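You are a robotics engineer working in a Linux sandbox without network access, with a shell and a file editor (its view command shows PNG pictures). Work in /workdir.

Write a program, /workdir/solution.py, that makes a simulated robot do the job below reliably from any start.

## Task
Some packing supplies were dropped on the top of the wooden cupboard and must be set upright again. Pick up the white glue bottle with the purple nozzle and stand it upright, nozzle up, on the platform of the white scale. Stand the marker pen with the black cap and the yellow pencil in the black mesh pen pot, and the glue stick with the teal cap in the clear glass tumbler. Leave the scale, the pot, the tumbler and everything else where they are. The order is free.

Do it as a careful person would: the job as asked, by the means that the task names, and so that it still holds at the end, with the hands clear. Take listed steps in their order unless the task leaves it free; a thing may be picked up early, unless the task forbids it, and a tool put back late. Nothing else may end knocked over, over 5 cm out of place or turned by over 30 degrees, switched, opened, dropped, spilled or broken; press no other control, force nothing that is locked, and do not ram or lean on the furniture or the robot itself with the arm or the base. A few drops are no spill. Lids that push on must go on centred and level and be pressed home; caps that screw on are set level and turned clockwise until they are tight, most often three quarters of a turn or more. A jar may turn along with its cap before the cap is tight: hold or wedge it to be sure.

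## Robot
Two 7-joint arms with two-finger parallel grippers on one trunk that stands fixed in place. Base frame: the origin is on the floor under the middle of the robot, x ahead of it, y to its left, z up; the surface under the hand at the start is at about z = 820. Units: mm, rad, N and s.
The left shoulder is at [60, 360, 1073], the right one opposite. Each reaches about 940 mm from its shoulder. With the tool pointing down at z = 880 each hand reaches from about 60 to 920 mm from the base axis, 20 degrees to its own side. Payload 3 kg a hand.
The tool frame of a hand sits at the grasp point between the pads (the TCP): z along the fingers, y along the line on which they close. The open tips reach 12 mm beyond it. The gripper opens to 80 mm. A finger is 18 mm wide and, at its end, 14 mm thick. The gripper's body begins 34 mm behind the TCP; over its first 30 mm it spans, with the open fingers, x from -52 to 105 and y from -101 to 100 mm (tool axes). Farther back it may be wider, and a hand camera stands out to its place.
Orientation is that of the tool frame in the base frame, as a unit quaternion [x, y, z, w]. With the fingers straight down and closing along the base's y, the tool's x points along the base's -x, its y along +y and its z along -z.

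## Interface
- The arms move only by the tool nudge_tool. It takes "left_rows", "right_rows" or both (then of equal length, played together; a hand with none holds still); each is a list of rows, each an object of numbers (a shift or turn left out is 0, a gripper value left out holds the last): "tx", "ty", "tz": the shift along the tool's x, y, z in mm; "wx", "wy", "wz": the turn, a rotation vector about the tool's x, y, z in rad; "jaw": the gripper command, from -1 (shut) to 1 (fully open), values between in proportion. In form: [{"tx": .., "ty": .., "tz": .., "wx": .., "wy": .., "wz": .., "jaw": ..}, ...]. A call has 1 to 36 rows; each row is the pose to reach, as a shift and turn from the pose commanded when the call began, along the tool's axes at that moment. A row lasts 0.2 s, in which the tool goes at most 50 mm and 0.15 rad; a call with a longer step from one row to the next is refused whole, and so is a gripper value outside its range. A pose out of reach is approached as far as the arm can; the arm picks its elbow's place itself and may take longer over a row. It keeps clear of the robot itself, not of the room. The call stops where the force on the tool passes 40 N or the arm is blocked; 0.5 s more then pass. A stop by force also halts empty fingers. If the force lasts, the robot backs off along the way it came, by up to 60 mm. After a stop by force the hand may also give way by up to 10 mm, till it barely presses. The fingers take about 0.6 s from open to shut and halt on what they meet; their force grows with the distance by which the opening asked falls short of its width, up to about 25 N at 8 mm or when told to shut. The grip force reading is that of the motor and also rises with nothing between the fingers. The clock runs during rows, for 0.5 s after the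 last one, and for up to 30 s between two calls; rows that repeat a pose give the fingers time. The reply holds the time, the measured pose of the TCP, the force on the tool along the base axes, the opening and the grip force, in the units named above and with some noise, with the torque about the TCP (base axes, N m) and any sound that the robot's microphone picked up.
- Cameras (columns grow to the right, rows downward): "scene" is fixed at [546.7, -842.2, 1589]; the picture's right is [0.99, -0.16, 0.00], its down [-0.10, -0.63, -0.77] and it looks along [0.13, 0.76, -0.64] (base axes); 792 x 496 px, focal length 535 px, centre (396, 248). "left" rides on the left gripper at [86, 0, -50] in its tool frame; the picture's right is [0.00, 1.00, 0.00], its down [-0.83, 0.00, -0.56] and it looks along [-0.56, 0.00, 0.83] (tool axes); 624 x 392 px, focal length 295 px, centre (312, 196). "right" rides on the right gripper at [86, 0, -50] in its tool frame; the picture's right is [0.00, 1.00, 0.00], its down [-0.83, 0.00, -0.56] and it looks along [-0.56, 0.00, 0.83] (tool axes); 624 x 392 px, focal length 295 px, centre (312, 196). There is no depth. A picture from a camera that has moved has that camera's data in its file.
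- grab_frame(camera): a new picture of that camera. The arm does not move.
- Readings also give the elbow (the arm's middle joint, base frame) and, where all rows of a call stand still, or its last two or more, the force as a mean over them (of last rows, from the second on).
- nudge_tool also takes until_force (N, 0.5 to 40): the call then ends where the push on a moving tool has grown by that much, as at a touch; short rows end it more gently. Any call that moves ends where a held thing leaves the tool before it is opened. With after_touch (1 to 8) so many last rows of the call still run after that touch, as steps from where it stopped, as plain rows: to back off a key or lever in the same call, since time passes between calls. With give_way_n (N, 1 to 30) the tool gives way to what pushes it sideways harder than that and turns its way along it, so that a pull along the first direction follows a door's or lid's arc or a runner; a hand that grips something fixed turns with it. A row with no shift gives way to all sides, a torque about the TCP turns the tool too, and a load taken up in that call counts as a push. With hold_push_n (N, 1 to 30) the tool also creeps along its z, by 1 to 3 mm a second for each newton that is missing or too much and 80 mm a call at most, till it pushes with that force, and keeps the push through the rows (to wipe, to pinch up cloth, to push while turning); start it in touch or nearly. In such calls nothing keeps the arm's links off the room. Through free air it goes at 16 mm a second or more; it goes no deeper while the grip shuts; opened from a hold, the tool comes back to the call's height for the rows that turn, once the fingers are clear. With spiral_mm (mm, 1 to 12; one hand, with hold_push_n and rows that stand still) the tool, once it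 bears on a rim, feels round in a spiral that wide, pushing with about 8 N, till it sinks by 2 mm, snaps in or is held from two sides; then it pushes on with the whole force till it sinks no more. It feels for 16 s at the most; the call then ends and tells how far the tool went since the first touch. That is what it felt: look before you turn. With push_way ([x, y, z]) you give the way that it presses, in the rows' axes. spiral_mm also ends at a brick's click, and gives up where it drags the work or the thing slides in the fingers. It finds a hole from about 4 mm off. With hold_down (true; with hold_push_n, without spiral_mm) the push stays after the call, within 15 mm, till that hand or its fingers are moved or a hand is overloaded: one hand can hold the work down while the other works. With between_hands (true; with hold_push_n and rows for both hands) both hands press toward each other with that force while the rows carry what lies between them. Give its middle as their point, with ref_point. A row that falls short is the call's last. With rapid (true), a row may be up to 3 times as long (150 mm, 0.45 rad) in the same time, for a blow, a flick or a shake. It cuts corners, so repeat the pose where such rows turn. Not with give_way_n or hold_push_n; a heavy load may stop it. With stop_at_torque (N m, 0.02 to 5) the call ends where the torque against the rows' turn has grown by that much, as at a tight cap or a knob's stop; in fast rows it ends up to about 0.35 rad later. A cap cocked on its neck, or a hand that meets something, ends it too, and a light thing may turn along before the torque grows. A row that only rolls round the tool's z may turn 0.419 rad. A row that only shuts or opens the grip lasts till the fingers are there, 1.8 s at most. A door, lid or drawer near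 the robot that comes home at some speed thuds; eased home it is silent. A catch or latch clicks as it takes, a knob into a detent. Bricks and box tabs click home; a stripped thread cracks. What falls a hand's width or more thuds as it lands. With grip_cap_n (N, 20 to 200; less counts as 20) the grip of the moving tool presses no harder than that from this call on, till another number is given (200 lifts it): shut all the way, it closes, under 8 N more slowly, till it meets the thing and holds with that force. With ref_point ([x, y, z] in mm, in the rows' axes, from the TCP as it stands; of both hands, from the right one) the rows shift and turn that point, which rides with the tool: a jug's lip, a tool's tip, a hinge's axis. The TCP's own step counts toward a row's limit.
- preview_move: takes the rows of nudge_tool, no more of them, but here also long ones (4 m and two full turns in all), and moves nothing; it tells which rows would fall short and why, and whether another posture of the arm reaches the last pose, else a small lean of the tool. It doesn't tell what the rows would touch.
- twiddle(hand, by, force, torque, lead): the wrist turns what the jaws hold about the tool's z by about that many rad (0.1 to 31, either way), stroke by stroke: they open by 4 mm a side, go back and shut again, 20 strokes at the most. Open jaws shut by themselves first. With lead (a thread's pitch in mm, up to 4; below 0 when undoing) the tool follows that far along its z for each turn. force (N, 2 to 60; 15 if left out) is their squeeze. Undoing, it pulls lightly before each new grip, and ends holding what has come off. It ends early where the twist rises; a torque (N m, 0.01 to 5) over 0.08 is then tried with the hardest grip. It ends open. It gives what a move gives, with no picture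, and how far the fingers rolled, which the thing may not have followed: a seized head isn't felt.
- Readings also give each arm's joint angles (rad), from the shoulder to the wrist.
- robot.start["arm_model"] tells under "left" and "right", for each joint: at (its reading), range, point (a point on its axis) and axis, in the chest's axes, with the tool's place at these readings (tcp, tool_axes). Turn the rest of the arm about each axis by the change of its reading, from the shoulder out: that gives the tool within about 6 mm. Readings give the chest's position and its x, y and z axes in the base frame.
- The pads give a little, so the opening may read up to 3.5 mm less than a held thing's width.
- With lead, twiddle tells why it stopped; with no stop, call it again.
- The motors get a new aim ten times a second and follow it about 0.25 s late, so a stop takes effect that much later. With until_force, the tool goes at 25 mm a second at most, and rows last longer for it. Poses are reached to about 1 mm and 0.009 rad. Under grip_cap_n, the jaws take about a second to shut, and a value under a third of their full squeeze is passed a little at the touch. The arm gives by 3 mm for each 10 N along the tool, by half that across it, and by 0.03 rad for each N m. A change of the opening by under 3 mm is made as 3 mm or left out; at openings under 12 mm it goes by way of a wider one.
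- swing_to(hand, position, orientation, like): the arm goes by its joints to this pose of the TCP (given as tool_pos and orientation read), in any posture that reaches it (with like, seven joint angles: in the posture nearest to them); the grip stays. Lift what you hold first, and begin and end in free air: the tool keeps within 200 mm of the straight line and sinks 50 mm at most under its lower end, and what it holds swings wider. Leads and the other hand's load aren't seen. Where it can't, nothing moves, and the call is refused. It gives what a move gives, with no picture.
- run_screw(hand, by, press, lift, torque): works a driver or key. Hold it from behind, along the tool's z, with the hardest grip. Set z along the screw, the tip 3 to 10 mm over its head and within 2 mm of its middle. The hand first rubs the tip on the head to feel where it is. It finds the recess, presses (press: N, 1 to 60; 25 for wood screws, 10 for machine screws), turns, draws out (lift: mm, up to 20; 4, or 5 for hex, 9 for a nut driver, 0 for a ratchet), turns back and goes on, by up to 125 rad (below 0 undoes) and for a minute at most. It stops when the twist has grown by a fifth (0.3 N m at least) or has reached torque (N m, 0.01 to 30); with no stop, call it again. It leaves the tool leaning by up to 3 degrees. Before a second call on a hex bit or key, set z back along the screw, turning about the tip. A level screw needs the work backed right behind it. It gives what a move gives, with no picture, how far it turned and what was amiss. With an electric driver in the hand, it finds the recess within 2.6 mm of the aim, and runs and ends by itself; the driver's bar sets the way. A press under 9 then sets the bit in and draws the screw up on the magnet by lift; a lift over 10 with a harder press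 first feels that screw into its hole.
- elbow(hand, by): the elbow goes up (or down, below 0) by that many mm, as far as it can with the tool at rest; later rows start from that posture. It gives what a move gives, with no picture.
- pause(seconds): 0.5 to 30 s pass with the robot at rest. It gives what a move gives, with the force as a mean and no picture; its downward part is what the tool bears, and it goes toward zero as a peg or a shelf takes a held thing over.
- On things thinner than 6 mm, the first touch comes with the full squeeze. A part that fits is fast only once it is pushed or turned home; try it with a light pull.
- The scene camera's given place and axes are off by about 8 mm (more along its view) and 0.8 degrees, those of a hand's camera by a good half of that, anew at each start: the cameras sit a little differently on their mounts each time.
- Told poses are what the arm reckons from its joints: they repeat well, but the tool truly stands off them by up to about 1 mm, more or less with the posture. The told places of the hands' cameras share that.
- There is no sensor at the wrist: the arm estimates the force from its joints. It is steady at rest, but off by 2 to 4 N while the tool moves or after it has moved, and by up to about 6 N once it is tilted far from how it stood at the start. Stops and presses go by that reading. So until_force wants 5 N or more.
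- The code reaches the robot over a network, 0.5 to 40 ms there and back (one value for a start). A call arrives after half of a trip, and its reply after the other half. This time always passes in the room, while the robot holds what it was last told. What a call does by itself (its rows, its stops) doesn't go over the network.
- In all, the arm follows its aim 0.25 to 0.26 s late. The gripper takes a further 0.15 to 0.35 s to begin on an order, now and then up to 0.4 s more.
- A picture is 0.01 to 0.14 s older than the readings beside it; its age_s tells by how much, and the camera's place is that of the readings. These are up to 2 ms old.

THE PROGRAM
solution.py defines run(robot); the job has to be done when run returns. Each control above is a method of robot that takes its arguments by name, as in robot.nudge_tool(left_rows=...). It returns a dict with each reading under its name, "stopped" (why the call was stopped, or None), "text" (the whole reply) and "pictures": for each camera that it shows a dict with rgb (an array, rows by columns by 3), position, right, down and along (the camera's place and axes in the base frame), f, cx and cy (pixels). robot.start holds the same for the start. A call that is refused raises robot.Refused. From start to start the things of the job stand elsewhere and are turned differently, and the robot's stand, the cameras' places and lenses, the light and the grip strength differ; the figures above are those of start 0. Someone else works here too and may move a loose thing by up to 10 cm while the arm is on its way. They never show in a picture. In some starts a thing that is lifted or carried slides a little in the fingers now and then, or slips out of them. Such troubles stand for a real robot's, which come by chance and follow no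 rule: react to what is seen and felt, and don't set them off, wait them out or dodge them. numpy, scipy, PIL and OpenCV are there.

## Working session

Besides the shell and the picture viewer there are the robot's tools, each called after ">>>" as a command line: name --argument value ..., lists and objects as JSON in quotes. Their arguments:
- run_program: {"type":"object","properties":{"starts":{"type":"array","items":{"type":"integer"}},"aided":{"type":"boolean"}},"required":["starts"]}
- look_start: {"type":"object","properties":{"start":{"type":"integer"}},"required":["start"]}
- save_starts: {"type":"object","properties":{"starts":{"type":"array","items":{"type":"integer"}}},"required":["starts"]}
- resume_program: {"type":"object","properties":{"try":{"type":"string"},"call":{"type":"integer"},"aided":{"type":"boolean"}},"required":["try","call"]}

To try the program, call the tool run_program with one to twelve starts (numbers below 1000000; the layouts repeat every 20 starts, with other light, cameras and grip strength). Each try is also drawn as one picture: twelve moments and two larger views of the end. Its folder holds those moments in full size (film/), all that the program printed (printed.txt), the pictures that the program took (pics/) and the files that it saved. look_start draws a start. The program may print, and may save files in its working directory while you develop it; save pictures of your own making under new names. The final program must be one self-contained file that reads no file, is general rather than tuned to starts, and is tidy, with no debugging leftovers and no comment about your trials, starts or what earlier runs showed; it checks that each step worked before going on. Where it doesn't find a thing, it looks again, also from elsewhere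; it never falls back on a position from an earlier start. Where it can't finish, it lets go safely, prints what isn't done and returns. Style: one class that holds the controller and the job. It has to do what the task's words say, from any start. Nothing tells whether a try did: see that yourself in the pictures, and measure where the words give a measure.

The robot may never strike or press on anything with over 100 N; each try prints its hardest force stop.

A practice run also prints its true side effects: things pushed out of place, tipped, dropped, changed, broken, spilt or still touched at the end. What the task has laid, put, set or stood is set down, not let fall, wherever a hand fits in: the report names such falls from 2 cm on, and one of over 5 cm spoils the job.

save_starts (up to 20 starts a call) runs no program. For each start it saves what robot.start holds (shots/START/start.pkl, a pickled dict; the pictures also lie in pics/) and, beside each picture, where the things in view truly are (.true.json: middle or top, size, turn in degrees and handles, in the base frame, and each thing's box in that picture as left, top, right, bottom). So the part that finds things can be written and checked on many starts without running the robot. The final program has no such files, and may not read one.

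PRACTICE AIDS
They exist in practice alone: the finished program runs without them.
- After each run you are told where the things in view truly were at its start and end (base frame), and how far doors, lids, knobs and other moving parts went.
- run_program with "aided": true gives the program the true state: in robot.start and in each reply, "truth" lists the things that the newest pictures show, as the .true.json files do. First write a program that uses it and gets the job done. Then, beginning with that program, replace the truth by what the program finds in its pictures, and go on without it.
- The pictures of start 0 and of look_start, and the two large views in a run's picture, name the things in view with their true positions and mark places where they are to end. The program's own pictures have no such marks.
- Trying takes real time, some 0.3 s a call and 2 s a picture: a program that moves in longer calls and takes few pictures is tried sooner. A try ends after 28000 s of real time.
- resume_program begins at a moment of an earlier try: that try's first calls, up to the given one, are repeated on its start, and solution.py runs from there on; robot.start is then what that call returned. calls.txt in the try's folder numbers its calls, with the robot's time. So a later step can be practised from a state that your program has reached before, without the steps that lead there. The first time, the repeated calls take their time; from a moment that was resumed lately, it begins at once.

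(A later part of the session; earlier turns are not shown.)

```bash
cd /workdir/dev; cat p1b_scene.py; cat debug.py
```

```text
def find_scale(views, z, x, y, step=2.5):
    """The pose of the scale, its x axis pointing from the display to the pan, and how well it fits."""
    grid = level_grid(z + SCALE.height, step, (x[0] - 150, x[1] + 150), (y[0] - 150, y[1] + 150))
    white = level_map(views, [v.tones[..., WHITE] - v.tones[..., WOOD] for v in views], grid)[..., 0]
    cells = np.moveaxis(np.mgrid[-60:61, -60:61], 0, -1) * step

    def match(angle):
        inset = (SCALE.half - np.abs(cells @ turn(np.radians(angle) * UP)[:2, :2])).min(-1)
        kernel = np.clip(inset / step, -1, 1) * ramp(inset, -14, -10) * np.where(inset > 12, 0.15, 1)
        score = cv2.filter2D(white, -1, kernel / np.abs(kernel).sum(), borderType=cv2.BORDER_CONSTANT)
        return score.max(), angle, peaks(score, 1, 1)[0]

    rough = max(match(angle) for angle in range(0, 180, 6))[1]
    score, angle, (r, c) = max(match(rough + change) for change in range(-3, 4))
    pose = frame(np.r_[grid[r, c, :2], z], UP, heading(angle))
    strips = np.stack(combinations([-85, -80, -75, -70, 70, 75, 80, 85], np.arange(-60, 61, 4), [SCALE.height]), -1)
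    light = level_map(views, [v.tones[..., LIGHT].copy() for v in views], moved(pose, strips).reshape(8, -1, 3))
    printed = np.abs(np.diff(light, axis=1)).reshape(2, -1).sum(1)
    return frame(pose[:3, 3], UP, pose[:3, 0] * np.sign(printed[0] - printed[1] + 1e-9)), score


def floor_under(world, pose):
    """The height of what a thing in this pose would rest on."""
    for name, base in world.poses.items():
        off = (pose[:3, 3] - base[:3, 3]) @ base[:3, :2]
        if name in CUPS and length(off) < CUPS[name].radius and pose[2, 3] < world.z + CUPS[name].height:
            return world.z + CUPS[name].floor
        if name == "scale" and (np.abs(off) < SCALE.half).all():
            return world.z + SCALE.height
    return world.z


def find(world, name, views, x, y):
    """The likeliest pose of a thing within these ranges, and how well it fits."""
    if name == "scale":
        return find_scale(views, world.z, x, y)
    if name in CUPS:
        return find_cup(name, views, world.z, x, y, world.poses)
    shape, wide = SHAPES[name], SHAPES[name].half + 10
    guesses = search(shape, views, world.z, (x[0] - wide, x[1] + wide), (y[0] - wide, y[1] + wide))
    if name == "pencil":
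        guesses += [guess @ np.diag([1, -1, -1, 1]) for guess in guesses[:3]]
    fits = [settle(shape, guess, views, floor_under(world, guess)) for guess in guesses]
    if name in world.poses:
        pose, quality = settle(shape, world.poses[name], views, floor_under(world, world.poses[name]))
        fits.append((pose, quality + 0.03))
    return max(fits, key=lambda fitted: fitted[1])


def solid(name, pose):
    """Points whose hull covers a thing."""
    if name in SHAPES:
        return moved(pose, SHAPES[name].points[:, ::2].reshape(-1, 3))
    if name in CUPS:
        ring = heading(np.arange(0, 360, 15)) * (CUPS[name].radius + 2)
        return moved(pose, np.vstack([ring, ring + (CUPS[name].height + 4) * UP]))
    return moved(pose, np.stack(combinations((-1, 1), (-1, 1), (0, 1)), -1) * np.r_[SCALE.half, SCALE.height])


def is_home(world, name):
    if not {name, HOMES[name]} <= world.poses.keys():
        return False
    pose, home = world.poses[name], world.poses[HOMES[name]]
    tilt, low = tilt_of(pose[:3, 2]), lowest(SHAPES[name], pose) - world.z
    if HOMES[name] in CUPS:
        foot = pose[:3, 3] - np.sign(pose[2, 2]) * SHAPES[name].half * pose[:3, 2]
        return length((foot - home[:3, 3])[:2]) < CUPS[HOMES[name]].radius + 6 and min(tilt, 180 - tilt) < 50 and low < 35
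    off = (pose[:3, 3] - home[:3, 3]) @ home[:3, :2] - (SCALE.pan_shift, 0)
    return tilt < 10 and np.abs(off).max() < SCALE.pan_half - 33 and abs(low - SCALE.height) < 12


# ---------------------------------------------------------------- the cupboard and its clutter

def find_top(views, z, step=2.0):
    """The ranges of x and y that the cupboard's top covers."""
    grid = level_grid(z, step)
    wood, light = np.moveaxis(level_map(views, [v.tones[..., [WOOD, LIGHT]].copy() for v in views], grid), -1, 0)
    xs, ys = grid[:, 0, 0], grid[0, :, 1]
    middle = np.abs(ys) < 400
    back = xs[np.flatnonzero(np.percentile(wood[:, middle], 75, axis=1) > 0.5)[-1]]
    edge = np.abs(np.median(light[3:, middle] - light[:-3, middle], axis=1))
    front = xs[2 + np.argmax(edge * (xs[3:] > back - 550) * (xs[3:] < back - 350))]
    across = ys[np.percentile(wood[(xs > back - 200) & (xs < back)], 75, axis=0) > 0.5]
    return (front, back), (across[0], across[-1])


def agreement(views, z):
    """Over a level grid: how well the views agree on the pattern there (1 at best)."""
    grid, total, power, count = level_grid(z, 3.0), 0, 0, 0
    for view in views:
        at = project(view, grid)
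        there = read(view.clear * (1 - view.known), at, cv2.INTER_NEAREST)
        there &= length(grid[..., :2] - view.place[:2]) < 1.5 * (view.place[2] - z)
        tones, there = read(view.tones[..., LIGHT:], at), there[..., None].astype(np.float32)
        fine, broad = (cv2.GaussianBlur(tones * there, (0, 0), blur)
                       / (cv2.GaussianBlur(there, (0, 0), blur)[..., None] + 1e-3) for blur in (0.7, 2))
        pattern = (fine - broad) * there
        total, power, count = total + pattern, power + pattern ** 2, count + there
    shared, whole = (cv2.GaussianBlur(a.sum(-1), (0, 0), 7) for a in (total ** 2 - power, power * (count - 1)))
    return shared / (whole + 1e-6)


def nearby_median(value, sure):
    filled = np.where(sure > 0.5, value, nearby_mean(value, sure))
    low, span = filled.min(), np.ptp(filled) / 255 + 1e-6
    return cv2.medianBlur(((filled - low) / span).astype(np.uint8), 71) * span + low


def backdrop(view, world, flat):
    """For each pixel of a view: 1 where it shows the bare top or wall, -1 where it shows a strange thing, else 0."""
    spot = on_level(view, np.moveaxis(np.indices(view.clear.shape)[::-1], 0, -1), world.z)
    x, y = spot[..., 0], spot[..., 1]
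    inset = np.minimum(world.x[1] - x, np.minimum(y - world.y[0], world.y[1] - y))
    on_top, on_wall = (x > world.x[0]) & (inset > 8), (x > world.x[0]) & (inset < -8)
    light, red, blue = cv2.split(cv2.GaussianBlur(view.tones[..., LIGHT:], (0, 0), 1.0))
    sure = view.clear * on_top * ramp(view.tones[..., WOOD], 0.7, 1).astype(np.float32)
    odd = (red - blue < 0.78 * nearby_median(red - blue, sure)) | (blue < -0.55)
    detail = np.abs(light - cv2.GaussianBlur(light, (0, 0), 2))
    odd |= (light > nearby_median(light, sure) + 0.2) | (detail > 0.045)
    odd &= read(flat, (spot[..., 1::-1] - (ROOM_Y[0], ROOM_X[0])) / 3, cv2.INTER_NEAREST) == 0
    rough = (detail > 0.02) & (inset < -25)
    sure = (view.clear * on_wall * ~rough * (np.hypot(red + 0.065, blue) < 0.1)).astype(np.float32)
    rough |= np.hypot(red - nearby_mean(red, sure, 3), blue - nearby_mean(blue, sure, 3)) > 0.06
    thing = cv2.medianBlur(((on_top & odd | on_wall & rough) * view.clear).astype(np.uint8), 3)
    strange = cv2.morphologyEx(thing * (1 - view.known), cv2.MORPH_CLOSE, np.ones((13, 13), np.uint8))
    holes, _ = ndimage.label(strange == 0)
    strange |= np.bincount(holes.ravel())[holes] < 3000
    return (view.clear * (x > world.x[0]) * (1.0 - 2 * strange - thing * view.known * (1 - strange))).astype(np.float32)


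def carve(views, world):
    """The cells over the top that may hold a strange thing: views show one along them, and next to none shows none."""
    level, *higher = (agreement(views, world.z + height) for height in (0.5, 12, 28))
    flat = (level > np.maximum(np.max(higher, 0) + 0.15, 0.4)).astype(np.uint8)
    cells = level_grid(world.z, CELL)[:, :, None] + (np.arange(62)[:, None] + 0.5) * CELL * UP
    free, taken = np.zeros((2,) + cells.shape[:3], np.uint8)
    for view in views:
        view.kind = backdrop(view, world, flat)
        said = read(view.kind, project(view, cells.reshape(len(cells), -1, 3)), cv2.INTER_NEAREST).reshape(free.shape)
        free += said > 0
        taken += said < 0
    held = (taken >= 2) & (free * 4 <= taken) & (cells[..., 0] < world.x[1] + 10)
    labels, _ = ndimage.label(ndimage.binary_opening(held, np.ones((2, 2, 2))))
    rooted = np.zeros(labels.max() + 1, bool)
    rooted[labels[:, :, :4]] = True
    rooted[labels[cells[..., 0] > world.x[1]]] = True
    held = (rooted | (np.bincount(labels.ravel()) > 600))[labels] & (labels > 0)
    for k in range(1, held.shape[2]):
        held[..., k] |= held[..., k - 1] & (free[..., k] == 0)
    return held
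"""dev wrapper: logs steps (vs truth when aided) to log.txt, views to views.pkl"""
import time,pickle,traceback,numpy as np,sol as M
from scipy.spatial.transform import Rotation as Rot
np.set_printoptions(precision=1,suppress=True,linewidth=220)
NAMES={'glue stick':'glue stick','glue bottle':'craft glue bottle','marker':'marker pen','pencil':'pencil','scale':'kitchen scale','pen pot':'pen pot','tumbler':'tumbler'}
def d(o):
    g=o.grasp; return f"{o.hand[0]} s{g.pose[2,3]:.0f} phi{M.tilt_of(-g.pose[:3,2]):.0f} w{g.width:.0f}/{o.opening:.0f} [t{M.tilt_of(-o.tool[:3,2]):.0f} cam{'v' if o.tool[2,0]<-.05 else '^'} c{o.cost:.1f}] @{o.thing[:3,3]}"
class Spy:
    def __init__(s,robot,log):
        s.r=robot; s.start=robot.start; s.Refused=robot.Refused; s.log=log; s.n=0; s.truth={}; s.t=0; s.fresh=set(); s.pic=None
        s.note(robot.start)
    def note(s,r):
        s.fresh=set()
        for t in r.get('truth') or []:
            o=s.truth.get(t['name']); s.truth[t['name']]=t; s.fresh.add(t['name'])
        s.t=r.get('t',s.t)
    def __getattr__(s,name):
        def f(**k):
            s.n+=1; r=getattr(s.r,name)(**k); s.note(r)
            if name=='grab_frame': s.pic=r['pictures'][k['camera']]
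            h=k.get('hand') or ('left' if 'left_rows' in k else 'right')
            if r.get('stopped'): s.log(f"   stop[{name}] {r['stopped'][:70]} F{r[h+'_contact_force']} z{r[h+'_tool_pos'][2]}")
            for l in r['text'].split('\n'):
                if any(w in l for w in('short','sound','heard','out of reach','microphone')): s.log('   TEXT '+l[:160])
            if name=='swing_to':
                e=np.abs(np.array(r[h+'_joint angles'])-k['like']).max()
                if e>0.15: s.log(f'   swing posture off {e:.2f}')
            return r
        return f
def run(robot,body=None):
    f=open('log.txt','w'); t0=time.time(); store=open('views.pkl','wb'); count=[0]
    def log(x): f.write(f'{spy.n:3d} {spy.t:4.0f}s {x}\n'); f.flush()
    spy=Spy(robot,log); J=M.Job(spy); J.log=log; J.spy=spy
    def wrap(obj,name,after=None,before=None):
        g=getattr(obj,name)
        def w(*a,**k):
            if before: before(*a,**k)
            t=time.time(); r=g(*a,**k)
            if after: after(r,time.time()-t,*a,**k)
            return r
        setattr(obj,name,w)
    def err(name,P):
        t=spy.truth.get(NAMES[name])
        if not t: return ''
        return f" err{P[:3,3][:3 if name in M.SHAPES else 2]-t['centre'][:3 if name in M.SHAPES else 2]} tt{t['tilt']}"
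    def mv(r,dt,pic,hand):
        r.id=count[0]; count[0]+=1; r.pic=pic
    wrap(M,'make_view',mv)
    def sn(r,dt,*h):
        for v in r:
            pickle.dump(('view',v.id,dict(pic=v.pic,hand=v.hand,robot=v.robot,mount=J.mounts[v.hand],cast=J.casts.get(v.hand),truth=dict(spy.truth),n=spy.n)),store)
        store.flush()
    wrap(J,'snap',sn)
    def light(): return M.Record(**{k:(dict(v) if k in('poses','postures') else v) for k,v in vars(J.world).items() if k!='clutter'})
    def fd(r,dt,world,name,views,x,y):
        ids=[v.id for v in views]; P,q=r
        log(f" find {name} v{ids if len(ids)<5 else len(ids)} q{q:.2f} {P[:3,3]} t{M.tilt_of(P[:3,2]):.0f}{err(name,P)} ({dt:.1f}s)")
        pickle.dump(('find',spy.n,dict(world=light(),name=name,ids=ids,x=x,y=y,result=r,held=J.held and (J.held.name,J.held_pose()))),store)
    wrap(M,'find',fd)
    pre={}
    def cg0(views): pre['p']=J.held_pose(); pickle.dump(('grip',spy.n,dict(held=J.held,tool=J.tool(J.held.hand),ids=[v.id for v in views])),store)
    def cg(r,dt,views):
        P=J.held_pose(); a=np.degrees(np.arccos(np.clip(P[:3,2]@pre['p'][:3,2],-1,1)))
        q=M.fit(M.SHAPES[J.held.name],P,views,M.loose(1e-3,1e-5),(3,))[1]
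        log(f" grip v{[v.id for v in views]} ok={r} q{q:.2f} moved{(P-pre['p'])[:3,3]} {a:.1f}deg tilt{M.tilt_of(P[:3,2]):.0f}{err(J.held.name,P)} w{J.width(J.held.hand)} ({dt:.1f}s)")
    wrap(J,'check_grip',cg,cg0)
    def pm(r,dt,world,name):
        log(f"PLAN {name}: "+('NONE' if r is None else f"{d(r[1])} -> {'HOME' if r[2] else 'stage'} {d(r[3])}")+f' ({dt:.1f}s)')
        pickle.dump(('plan',spy.n,dict(world=light(),name=name)),store)
    wrap(M,'plan_move',pm)
    wrap(J,'plan_put',lambda r,dt,*a: log(f" put {'HOME' if r[0] else 'stage'} {d(r[1])} ({dt:.1f}s)"))
    def rt(r,dt,world,hand,goal,load,carrying,spread):
        if r is None or len(r)>2 or dt>1.5: log(f"  route {hand} {r and len(r)} ({dt:.1f}s)")
        if r is None: pickle.dump(('route',spy.n,dict(world=light(),other=world.other,args=(hand,goal,load,carrying,spread))),store)
    wrap(M,'route',rt)
    wrap(J,'aim',lambda r,dt,hand,wish,t: None if r else log(f'  aim {hand} failed {np.array(wish)}'))
    wrap(J,'take',lambda r,dt,name,o: log(f' take -> {r} w{J.width(o.hand)} F{J.readings[o.hand+"_contact_force"]}'))
    wrap(J,'learn_room',lambda r,dt: log(f'room z{J.world.z:.1f} {np.array(J.world.x)} {np.array(J.world.y)} ({dt:.0f}s)'))
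    def lc(r,dt,views): pickle.dump(('clutter',spy.n,dict(world=light(),held=np.packbits(J.world.clutter==0),shape=J.world.clutter.shape,cams={v.id:(v.place,v.axes) for v in J.scans},casts=J.casts)),store)
    wrap(J,'learn_clutter',lc)
    wrap(J,'back_off',None,lambda: log('BACK OFF '+traceback.format_exc().strip().split('\n')[-1][:150]))
    try: (body or M.Job.run)(J)
    except Exception: log(traceback.format_exc()); print('CRASH',traceback.format_exc()[-300:])
    log(f'end real {time.time()-t0:.0f}s'); store.close()
```

```bash
cd /workdir/dev; cat p2_plan.py
```

```text
# ---------------------------------------------------------------- the robot's body

# Balls (x, y, z, radius) in the tool frame; a finger's y counts outward from the face of its pad.
FINGER = np.array([(x, y, 10.5, 1) for x in (-8, 8) for y in (1, 13)]
                  + [(-2, 7, 4.5, 7), (2, 7, 4.5, 7), (-5, 11, -4, 4), (5, 11, -4, 4),
                     (0, 10, -8, 9.5), (0, 13, -18, 11.5), (0, 15, -29, 12)], float)
PALM = np.array([(0, y, -56, 26) for y in np.linspace(-80, 80, 7)] + [(0, y, -82, 29) for y in (-75, -38, 38, 75)]
                + [(-40, 0, -54, 20), (-40, 0, -70, 20), (90, 0, -65, 32), (50, 0, -85, 22), (0, -95, -105, 22),
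                   (-42, 42, -130, 36), (0, 0, -120, 48), (0, 0, -165, 58), (0, 0, -220, 75)], float)
# Balls along the arm: between which two joints, how far along, radius.
LINKS = np.array([(1, 2, 0.6, 90), (2, 3, 0.5, 100), (3, 4, 0.25, 90), (3, 4, 0.5, 85), (3, 4, 0.75, 90),
                  (4, 5, 0, 95)])
FINGERS = np.arange(2 * len(FINGER) + len(PALM)) < 2 * len(FINGER)
WRIST = 207.0
RESTING_JOINTS = np.array([0.0, -0.3, 0.0, 1.6, 0.0, 1.6, -0.8])
JOINT_CARE = np.array([1.0, 1.0, 1.5, 0.3, 0.7, 0.5, 0.1])
SEEDS = RESTING_JOINTS + np.array([(0, 0, 0, 0, q5, 0, q7) for q5 in (-1, 1) for q7 in (-1.5, 1.5)])
SPOKES = unit(np.delete(np.stack(combinations(*[(-1, 0, 1)] * 3), -1), 13, 0))


def hand_balls(width):
    """The balls of both fingers at this opening, then those of the rest of the hand."""
    finger = FINGER + np.multiply.outer(np.asarray(width)[..., None] / 2, (0, 1, 0, 0))
    return np.concatenate([finger, finger * (1, -1, 1, 1), np.broadcast_to(PALM, finger.shape[:-2] + PALM.shape)], -2)


def placed(pose, balls):
    middles = moved(pose, balls[..., :3])
    return np.concatenate([middles, np.broadcast_to(balls[..., 3:], middles.shape[:-1] + (1,))], -1)


def link_balls(joints):
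    a, b = (joints[..., LINKS[:, k].astype(int), :] for k in (0, 1))
    middles = a + (b - a) * LINKS[:, 2:3]
    return np.concatenate([middles, np.broadcast_to(LINKS[:, 3:], middles.shape[:-1] + (1,))], -1)


def skin(balls):
    """Points on these balls."""
    return (balls[:, None, :3] + balls[:, None, 3:] * SPOKES).reshape(-1, 3)


def make_arm(model, chest, camera):
    axes, tool = unit(model["axis"]), np.array(model["tool_axes"], float)
    cross = np.array([np.cross(np.eye(3), axis) for axis in axes])
    low, high = np.array(model["range"], float).T
    return Record(at=np.array(model["at"], float), low=low, high=high, points=np.array(model["point"]) + chest,
                  axes=axes, cross=cross, camera=camera, tool=frame(np.array(model["tcp"]) + chest, tool[2], tool[0]))


def forward(arm, postures):
    """The tool's poses, the joints' places and the joints' axes for rows of joint angles."""
    angles = postures - arm.at
    turns = np.eye(3) + np.sin(angles)[..., None, None] * arm.cross
    turns += (1 - np.cos(angles))[..., None, None] * (arm.cross @ arm.cross)
    pose, points, axes = np.tile(np.eye(4), (len(postures), 1, 1)), [], []
    spin, shift = np.tile(np.eye(3), (len(postures), 1, 1)), 0
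    for j in range(7):
        points.append(spin @ arm.points[j] + shift)
        axes.append(spin @ arm.axes[j])
        spin = spin @ turns[:, j]
        shift = points[j] - spin @ arm.points[j]
    pose[:, :3, :3], pose[:, :3, 3] = spin, shift
    return pose @ arm.tool, np.stack(points, 1), np.stack(axes, 1)


def jacobian(tools, points, axes):
    return np.swapaxes(np.concatenate([np.cross(axes, tools[:, None, :3, 3] - points) / 300, axes], -1), 1, 2)


def solve(arm, goals, postures, steps=30, relax=True):
    """Postures near the given ones that put the tool at the goals, and which of them do.

    With relax the spare freedom takes the joints away from their stops; else they move as little as they can."""
    for step in range(steps + 1):
        tools, points, axes = forward(arm, postures)
        spin = Rotation.from_matrix(goals[:, :3, :3] @ np.swapaxes(tools[:, :3, :3], 1, 2)).as_rotvec()
        miss = np.hstack([(goals - tools)[:, :3, 3] / 300, spin])
        if step == steps:
            return postures, length(miss) < 0.004
        slope, drift = jacobian(tools, points, axes), np.zeros_like(postures)
        if relax and step < steps - 4:
            drift = 0.1 * JOINT_CARE * (RESTING_JOINTS - postures) + 0.5 * (
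                np.maximum(arm.low + 0.7 - postures, 0) - np.maximum(postures - arm.high + 0.7, 0))
        miss = miss * np.minimum(1, 0.6 / (length(miss) + 1e-9))[:, None] - (slope @ drift[..., None])[..., 0]
        pull = np.linalg.solve(slope @ np.swapaxes(slope, 1, 2) + 0.002 * np.eye(6), miss[..., None])
        postures = np.clip(postures + drift + (pull * slope).sum(1), arm.low + 0.05, arm.high - 0.05)


def strain(arm, postures):
    """The cost of postures; it grows near the joints' stops and where the arm loses a direction of motion."""
    slope = jacobian(*forward(arm, postures))
    mobility = np.sqrt(np.abs(np.linalg.eigvalsh(slope @ np.swapaxes(slope, 1, 2))[:, 0]))
    margin = np.minimum(postures - arm.low, arm.high - postures)
    cost = (np.maximum(0.55 - margin, 0) ** 2).sum(1) * 30 + np.maximum(0.25 - mobility, 0) ** 2 * 150
    cost += 0.2 * (JOINT_CARE * (postures - RESTING_JOINTS) ** 2).sum(1)
    return np.where((margin.min(1) > 0.17) & (mobility > 0.06) & (postures[:, 3] > 0.6), cost, np.inf)


def reach_cost(arm, tools):
    """A quick guess at how hard these poses are to reach."""
    far = length(tools[..., :3, 3] - WRIST * tools[..., :3, 2] - arm.points[0])
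    return np.where((far < 795) & (tools[..., 2, 2] < 0.12), np.maximum(far - 690, 0) ** 2 / 2500, np.inf)


def best_postures(world, hand, tools):
    """For each pose of the tool the best posture found and its cost."""
    arm, now = world.arms[hand], world.postures[hand]
    seeds = np.vstack([SEEDS, now])
    postures, fits = solve(arm, np.repeat(tools, len(seeds), 0), np.tile(seeds, (len(tools), 1)))
    cost = np.full(len(postures), np.inf)
    gap = clearance(world, link_balls(forward(arm, postures[fits])[1]))
    cost[fits] = strain(arm, postures[fits]) + tightness(gap) + 0.25 * length(postures[fits] - now)
    best = cost.reshape(-1, len(seeds)).argmin(1) + len(seeds) * np.arange(len(tools))
    return postures[best], cost[best]


# ---------------------------------------------------------------- keeping clear

def thing_gap(shape, pose, points):
    """About how far points lie outside a shape."""
    x, y, along = np.moveaxis((points - pose[:3, 3]) @ pose[:3, :3], -1, 0)
    radius = np.hypot(x, y) + 1e-6
    skin_at = radius / (np.hypot(x / half_width(shape, along), y / half_width(shape, along, 2)) + 1e-9)
    side, end = radius - np.minimum(skin_at, half_width(shape, along)), np.abs(along) - shape.half
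    return np.minimum(np.maximum(side, end), 0) + np.hypot(np.maximum(side, 0), np.maximum(end, 0))


def clearance(world, balls, touching=False):
    """How far each set of balls stays from everything. Those marked as touching may touch the top or the scale."""
    points, radius = balls[..., :3], balls[..., 3]
    x, y, height = points[..., 0], points[..., 1], points[..., 2] - world.z
    cells = [(x - ROOM_X[0]) / CELL, (y - ROOM_Y[0]) / CELL, height / CELL - 0.5]
    gap = ndimage.map_coordinates(world.clutter, cells, order=1, mode="nearest")
    gap = np.hypot(gap, np.maximum(ROOM_X[0] - x, 0) + np.maximum(height - world.clutter.shape[2] * CELL, 0)) - CELL
    gap = np.minimum(gap, np.minimum(world.x[1] + 4 - x, np.minimum(y - world.y[0], world.y[1] - y) + 200))
    support = np.maximum(height, world.x[0] - 40 - x)
    for name, pose in world.poses.items():
        if name in SHAPES:
            gap = np.minimum(gap, thing_gap(SHAPES[name], pose, points))
        elif name in CUPS:
            ring = np.hypot(x - pose[0, 3], y - pose[1, 3]) - CUPS[name].radius
            gap = np.minimum(gap, np.hypot(ring, np.maximum(height - CUPS[name].height, 0)) - 2)
        else:
            beside = np.abs((points - pose[:3, 3]) @ pose[:3, :2]) - SCALE.half
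            support = np.minimum(support, np.maximum(beside.max(-1), height - SCALE.height))
    if world.other is not None and gap.size:
        apart = cdist(points.reshape(-1, 3), world.other[:, :3]) - world.other[:, 3]
        gap = np.minimum(gap, apart.min(1).reshape(gap.shape) - 15)
    support = np.where(touching & (support - radius > -0.8), np.inf, support)
    return (np.minimum(gap, support) - radius).min(-1)


def tightness(gap):
    """The cost of passing things by that gap."""
    return np.where(gap > 1, 8 * np.exp(-np.abs(gap) / 5) + 2 * np.exp(-np.abs(gap) / 25), np.inf)


def without(world, name):
    return Record(**{**vars(world), "poses": {n: pose for n, pose in world.poses.items() if n != name}})


def swing_is_safe(world, arm, start, end, load, carrying):
    postures = np.linspace(start, end, 6 + int(25 * np.abs(end - start).max()))
    tools, joints, _ = forward(arm, postures)
    balls, path = np.concatenate([placed(tools, load), link_balls(joints)], 1), tools[:, :3, 3]
    gap, gone = clearance(world, balls), np.r_[0, length(np.diff(balls[:, :len(load), :3], axis=0)).mean(1).cumsum()]
    need = np.minimum(np.minimum(gap[0] + 0.1 * gone, gap[-1] + 0.1 * (gone[-1] - gone)) - 3, 35)
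    front = min(world.x[0] + 70, path[0, 0] - 10, path[-1, 0] - 10) if carrying else 350
    return ((gap > need).all() and length(path - np.linspace(path[0], path[-1], len(path))).max() < 140
            and path[:, 2].min() > path[[0, -1], 2].min() - 30 and path[:, 0].min() > front)


def route(world, hand, goal, load, carrying, spread):
    """Postures by which an arm can swing to the goal posture, or None."""
    arm, start, random = world.arms[hand], world.postures[hand], np.random.default_rng(0)
    if swing_is_safe(world, arm, start, goal, load, carrying):
        return [goal]
    nodes = start + (goal - start) * np.clip(random.uniform(-0.2, 1.2, (1500, 1)), 0, 1)
    nodes += random.normal(size=nodes.shape) * random.uniform(0.05, spread, (len(nodes), 1))
    tools, joints, _ = forward(arm, nodes)
    good = clearance(world, np.concatenate([placed(tools, load), link_balls(joints)], 1)) > 40
    good &= (np.minimum(nodes - arm.low, arm.high - nodes).min(1) > 0.2) & (nodes[:, 3] > 0.6)
    good &= tools[:, 0, 3] > (world.x[0] + 70 if carrying else 400)
    good &= tools[:, 2, 3] < world.z + (330 if carrying else 550)
    nodes = np.vstack([start, goal, nodes[good][:120]])
    effort, passed = cdist(nodes, nodes) ** 1.2 + 0.5, {}
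    effort[0, 1] = np.inf
    for _ in range(700):
        before, path = dijkstra(effort, indices=0, return_predecessors=True)[1], [1]
        if before[1] < 0:
            return None
        while path[0] != 0:
            path.insert(0, before[path[0]])
        for a, b in zip(path, path[1:]):
            if (a, b) not in passed:
                passed[a, b] = swing_is_safe(world, arm, nodes[a], nodes[b], load, carrying)
            if not passed[a, b]:
                effort[a, b] = np.inf
                break
        else:
            return list(nodes[path[1:]])
    return None


def vantages(world, hand, wish, targets, load):
    """Postures, best first, from which a hand's camera sees the targets from near the wished place."""
    arm, places = world.arms[hand], wish + np.vstack([np.zeros(3)] + [SPOKES * far for far in (50, 110, 190)])
    sights = targets + np.linspace(0.1, 0.9, 17)[:, None, None, None] * (places[:, None] - targets)
    sights = np.concatenate([sights, np.zeros(sights.shape[:-1] + (1,))], -1)
    hidden = (clearance(world, np.moveaxis(sights, 0, 2)) < 0).mean(1)
    cameras = frame(places[:, None], (targets.mean(0) - places)[:, None], heading(np.arange(5, 360, 30)))
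    cameras[..., :3, :3] = cameras[..., :3, :3] @ turn([-0.15, 0, 0])
    tools = (cameras @ np.linalg.inv(arm.camera)).reshape(-1, 4, 4)
    cost = np.repeat(length(places - wish) / 50 + 6 * hidden, cameras.shape[1]) + reach_cost(arm, tools)
    cost += tightness(clearance(world, placed(tools, load)) - 38) + np.where(tools[:, 0, 3] > 400, 0, np.inf)
    order = [k for k in np.argsort(cost)[:90] if np.isfinite(cost[k])]
    if not order:
        return []
    postures, effort = best_postures(world, hand, tools[order])
    effort += cost[order] + 0.5 * length(postures - world.postures[hand])
    return [postures[k] for k in np.argsort(effort)[:4] if np.isfinite(effort[k])]


# ---------------------------------------------------------------- grasps and moves

def make_grasps(name):
    """Ways to hold a thing: the tool's pose in the thing's frame, the width held and a cost."""
    shape, grasps = SHAPES[name], []
    for along, roll, bite, cost in HOLDS[name]:
        width = 2 * length(heading(roll)[:2] * (half_width(shape, along), half_width(shape, along, 2)))
        for slant, side in zip(*combinations(SLANTS, (1, -1))):
            out, back = heading(roll + 90), heading(roll + 90, slant)
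            depth = max(11.5 * (back @ out) + 9 * abs(back[2]) - bite, 0)
            pose = frame(along * UP + depth * out, -back, side * np.cross(heading(roll), back))
            balls = placed(pose, hand_balls([width + 12, width]))
            gap = thing_gap(shape, np.eye(4), balls[..., :3]) - balls[..., 3]
            if gap[0].min() > 1.5 and gap[1].min() > -1.5:
                grasps.append(Record(pose=pose, width=width, cost=cost))
    return grasps


def rolled(shape, pose):
    """The poses that a shape can't be told from."""
    angles = np.arange(0, 360, 15 if shape.round else 180)
    if shape.round:
        pose = frame(pose[:3, 3], pose[:3, 2], np.cross(UP, pose[:3, 2]) + (1e-6, 0, 0))
    return pose @ frame(np.zeros(3), UP, heading(angles))


def thing_balls(shape):
    along = np.linspace(-1, 1, 13) * shape.half
    along = np.clip(along, half_width(shape, -shape.half, 2) - shape.half, shape.half - half_width(shape, shape.half, 2))
    wide, thick = half_width(shape, along), half_width(shape, along, 2)
    return np.vstack([np.stack([side * (wide - thick), 0 * along, along, thick], 1) for side in (1, -1)[shape.round:]])


def way_free(world, name, pose):
    """The short first shift by which a thing best comes free of its neighbours."""
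    sides = np.vstack([np.zeros(3), 6 * heading(np.arange(0, 360, 45)), 12 * heading(np.arange(0, 360, 45))])
    steps = sides[:, None] + np.array([15, 35, 60, 90])[:, None] * UP
    gap = clearance(world, placed(shifted(pose, steps), thing_balls(SHAPES[name])), True).min(1)
    return sides[np.argmax(np.minimum(gap, 7) - 0.2 * length(sides))] + 15 * UP


def along_way(poses, ways):
    """Poses all along ways that each consist of two shifts from a pose."""
    steps = np.concatenate([np.linspace(0, ways[:, 0], 3)[:-1], np.linspace(ways[:, 0], ways[:, 1], 6)])
    return shifted(poses, steps)


def rate_strokes(world, hand, name, options, rise):
    """Completes options for taking (rise None) or setting down a thing with their ways in and out and their cost."""
    arm, each, taking = world.arms[hand], np.arange(len(options)), rise is None
    tools, things = (np.array([getattr(option, key) for option in options]) for key in ("tool", "thing"))
    widths, back = np.array([option.grasp.width for option in options]), -tools[:, :3, 2]

    def rate(way, balls):
        gaps = clearance(world, placed(along_way(tools, way), balls), FINGERS)
        return tightness(gaps.min(0)) + 0.5 * tightness(gaps[-1] - 12)

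    empty = np.stack([45 * back, HOVER * back if taking else 70 * back + 55 * UP], 1)
    plays = np.array([13, 7] if taking else [13, 7, 4.5])[:, None]
    openings = np.minimum(widths + 2 * plays, 80)
    opened = np.array([rate(empty, hand_balls(opening)) for opening in openings]) + 6 / plays
    first = np.broadcast_to(way_free(world, name, things[0]) if taking else 15 * UP, back.shape)
    ends = [LIFT * UP, LIFT * unit(UP + 3 * back)] if taking else [(rise - 15) * UP]
    ways = np.array([np.stack([first, first + end], 1) for end in ends])
    loaded = np.array([rate(way, hand_balls(widths)) for way in ways])
    if taking:
        gaps = [clearance(world, placed(along_way(things, way)[2:], thing_balls(SHAPES[name]))).min(0) for way in ways]
        loaded[1] += 1 + 0.5 * np.maximum(np.minimum(gaps[0], 10) - gaps[1], 0) ** 2
    opening, full = openings[opened.argmin(0), each], ways[loaded.argmin(0), each]
    postures, cost = best_postures(world, hand, tools)
    cost += opened.min(0) + 0.5 * loaded.min(0)
    for way in (full, empty) if taking else (empty, full):
        entry = postures
        for poses in along_way(tools, way)[2:]:
            entry, fits = solve(arm, poses, entry, 3, relax=False)
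            cost += np.where(fits & (clearance(world, link_balls(forward(arm, entry)[1])) > 0), 0, np.inf)
        cost += 0.3 * strain(arm, entry)
    for k, option in enumerate(options):
        option.cost += cost[k]
        option.opening, option.empty, option.loaded, option.entry = opening[k], empty[k], full[k], entry[k]


def options_for(world, hand, name, groups, grasps, rise=None, bias=0.0, tries=3, most=350):
    """For each group of poses of a thing and each grasp: the best way to take it (rise None) or set it down there."""
    world, found = without(world, name), {}
    if not len(groups) or not grasps:
        return found
    tools = groups[:, None] @ np.array([grasp.pose for grasp in grasps])[:, None]
    least = np.array([grasp.width + (12 if rise is None else 9) for grasp in grasps])[:, None]
    least = np.broadcast_to(least, tools.shape[:3])
    plain = bias + 0.5 * np.array([grasp.cost for grasp in grasps])[:, None] + (tilt_of(-tools[..., :3, 2]) / 70) ** 4
    rough = plain + reach_cost(world.arms[hand], tools)
    rough[tools[..., 2, 3] + 11.5 * tools[..., 2, 2] - (least / 2 + 13) * np.abs(tools[..., 2, 1]) < world.z - 1] = np.inf
    for back in (0, 70):
        live = np.isfinite(rough)
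        poses = shifted(tools[live], back * (UP if rise else -tools[live][:, :3, 2]))
        rough[live] += tightness(clearance(world, placed(poses, hand_balls(least[live])), FINGERS))
    ranked = np.argsort(rough, -1)[..., :tries]
    picks = sorted((rough[s, g, k] + 1.5 * rank, s, g, k) for (s, g, rank), k in np.ndenumerate(ranked))
    options = [Record(hand=hand, key=(s, g), grasp=grasps[g], thing=groups[s, k], tool=tools[s, g, k], cost=plain[s, g, k])
               for cost, s, g, k in picks[:most] if np.isfinite(cost)]
    if options:
        rate_strokes(world, hand, name, options, rise)
    for option in sorted(options, key=lambda option: -option.cost):
        if np.isfinite(option.cost):
            found[option.key] = option
    return found


def goal_poses(world, name):
    """Poses in which a thing may be let go at its home, their costs, and from how high it has to come down."""
    shape, home = SHAPES[name], world.poses[HOMES[name]]
    if HOMES[name] not in CUPS:
        poses = frame(home[:3, 3] + SCALE.pan_shift * home[:3, 0], UP, heading(np.arange(0, 360, 10)))
        return resting(shape, poses, world.z + SCALE.height), 0.0, SETTING
    cup, pen = CUPS[HOMES[name]], HOMES[name] == "pen pot"
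    offsets = np.vstack([np.zeros(3)] + [far * heading(np.arange(0, 360, 60)) for far in ((10, 21) if pen else (10,))])
    which, spin, lean = combinations(range(len(offsets)), np.arange(0, 360, 15), (8, 17) if pen else (0,))
    axes = heading(spin - 90, lean)
    middles = home[:3, 3] + offsets[which] + axes * (shape.half - 0.5 * cup.height)
    poses, rise = resting(shape, frame(middles, axes, heading(spin)), world.z + cup.floor), cup.height + 30
    way = shifted(poses[:, None], np.linspace(0, rise, 12)[:, None] * UP)
    gap = clearance(without(world, name), placed(way, thing_balls(shape)), True).min(1)
    return poses[gap > 3], 2 * tightness(gap[gap > 3] - 2), rise


def spare_poses(world, name):
    """Groups of poses on the free part of the top where a thing can wait for another grasp."""
    shape, others = SHAPES[name], without(world, name)
    spots = level_grid(world.z + 20, 20, (world.x[0] + 110, world.x[0] + 260), (-260, 241)).reshape(-1, 3)
    room = clearance(others, np.c_[spots, np.full(len(spots), 10)][:, None], True)
    merit, chosen = np.minimum(room, 80) - 0.1 * np.abs(spots[:, 1]) - 0.05 * np.abs(spots[:, 0] - world.x[0] - 150), []
    for _ in range(8):
        chosen.append(spots[merit.argmax()])
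        merit -= 60 * ramp(length(spots - chosen[-1]), 110, 30)
    aims = [] if name == "glue stick" else [(heading(a), heading(a + 90)) for a in range(0, 360, 30)]
    if HOMES[name] != "pen pot":
        aims += [(UP, heading(a)) for a in range(0, 1 if shape.round else 180, 45)]
    poses = resting(shape, np.array([frame(spot, *aim) for spot in chosen for aim in aims]), world.z)
    balls = placed(poses, thing_balls(shape))
    fits = clearance(without(others, "scale"), balls, True) > 15
    fits &= (clearance(others, balls + (0, 0, 8, 8), True) > 5) & (balls[..., 0].min(1) > world.x[0] + 45)
    return np.array([rolled(shape, pose) for pose in poses[fits]])


def plan_move(world, name):
    """The next move for a thing as (cost, how to take it, whether it then goes home, how to set it down), or None."""
    poses, bias, rise = goal_poses(world, name)
    takes, ends, plans = {}, {}, []
    for hand in HANDS:
        takes[hand] = options_for(world, hand, name, rolled(SHAPES[name], world.poses[name])[None], GRASPS[name], tries=6)
        ends[hand] = options_for(world, hand, name, poses[None], GRASPS[name], rise, bias, tries=8)
        plans += [(take.cost + ends[hand][key].cost, take, True, ends[hand][key])
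                  for key, take in takes[hand].items() if key in ends[hand]]
    easiest = sum(min((o.cost for hand in HANDS for o in side[hand].values()), default=0) for side in (takes, ends))
    if min((plan[0] for plan in plans), default=np.inf) > easiest + DETOUR:
        spare = spare_poses(world, name)
        onward = np.full(len(spare), 99.0)
        for hand in HANDS:
            last = list(ends[hand].values())
            costs = np.array([option.cost for option in last])[:, None]
            for (s, _), take in options_for(world, hand, name, spare, [o.grasp for o in last], None, costs, 2).items():
                onward[s] = min(onward[s], take.cost)
        for hand in HANDS:
            first = list(takes[hand].values())
            costs = np.array([option.cost for option in first])[:, None] + onward[:, None, None]
            puts = options_for(world, hand, name, spare, [o.grasp for o in first], SETTING, costs, 2)
            plans += [(put.cost + DETOUR / 2, first[g], False, put) for (_, g), put in puts.items()]
    return min(plans, key=lambda plan: plan[0], default=None)


GRASPS = {name: make_grasps(name) for name in SHAPES}
```

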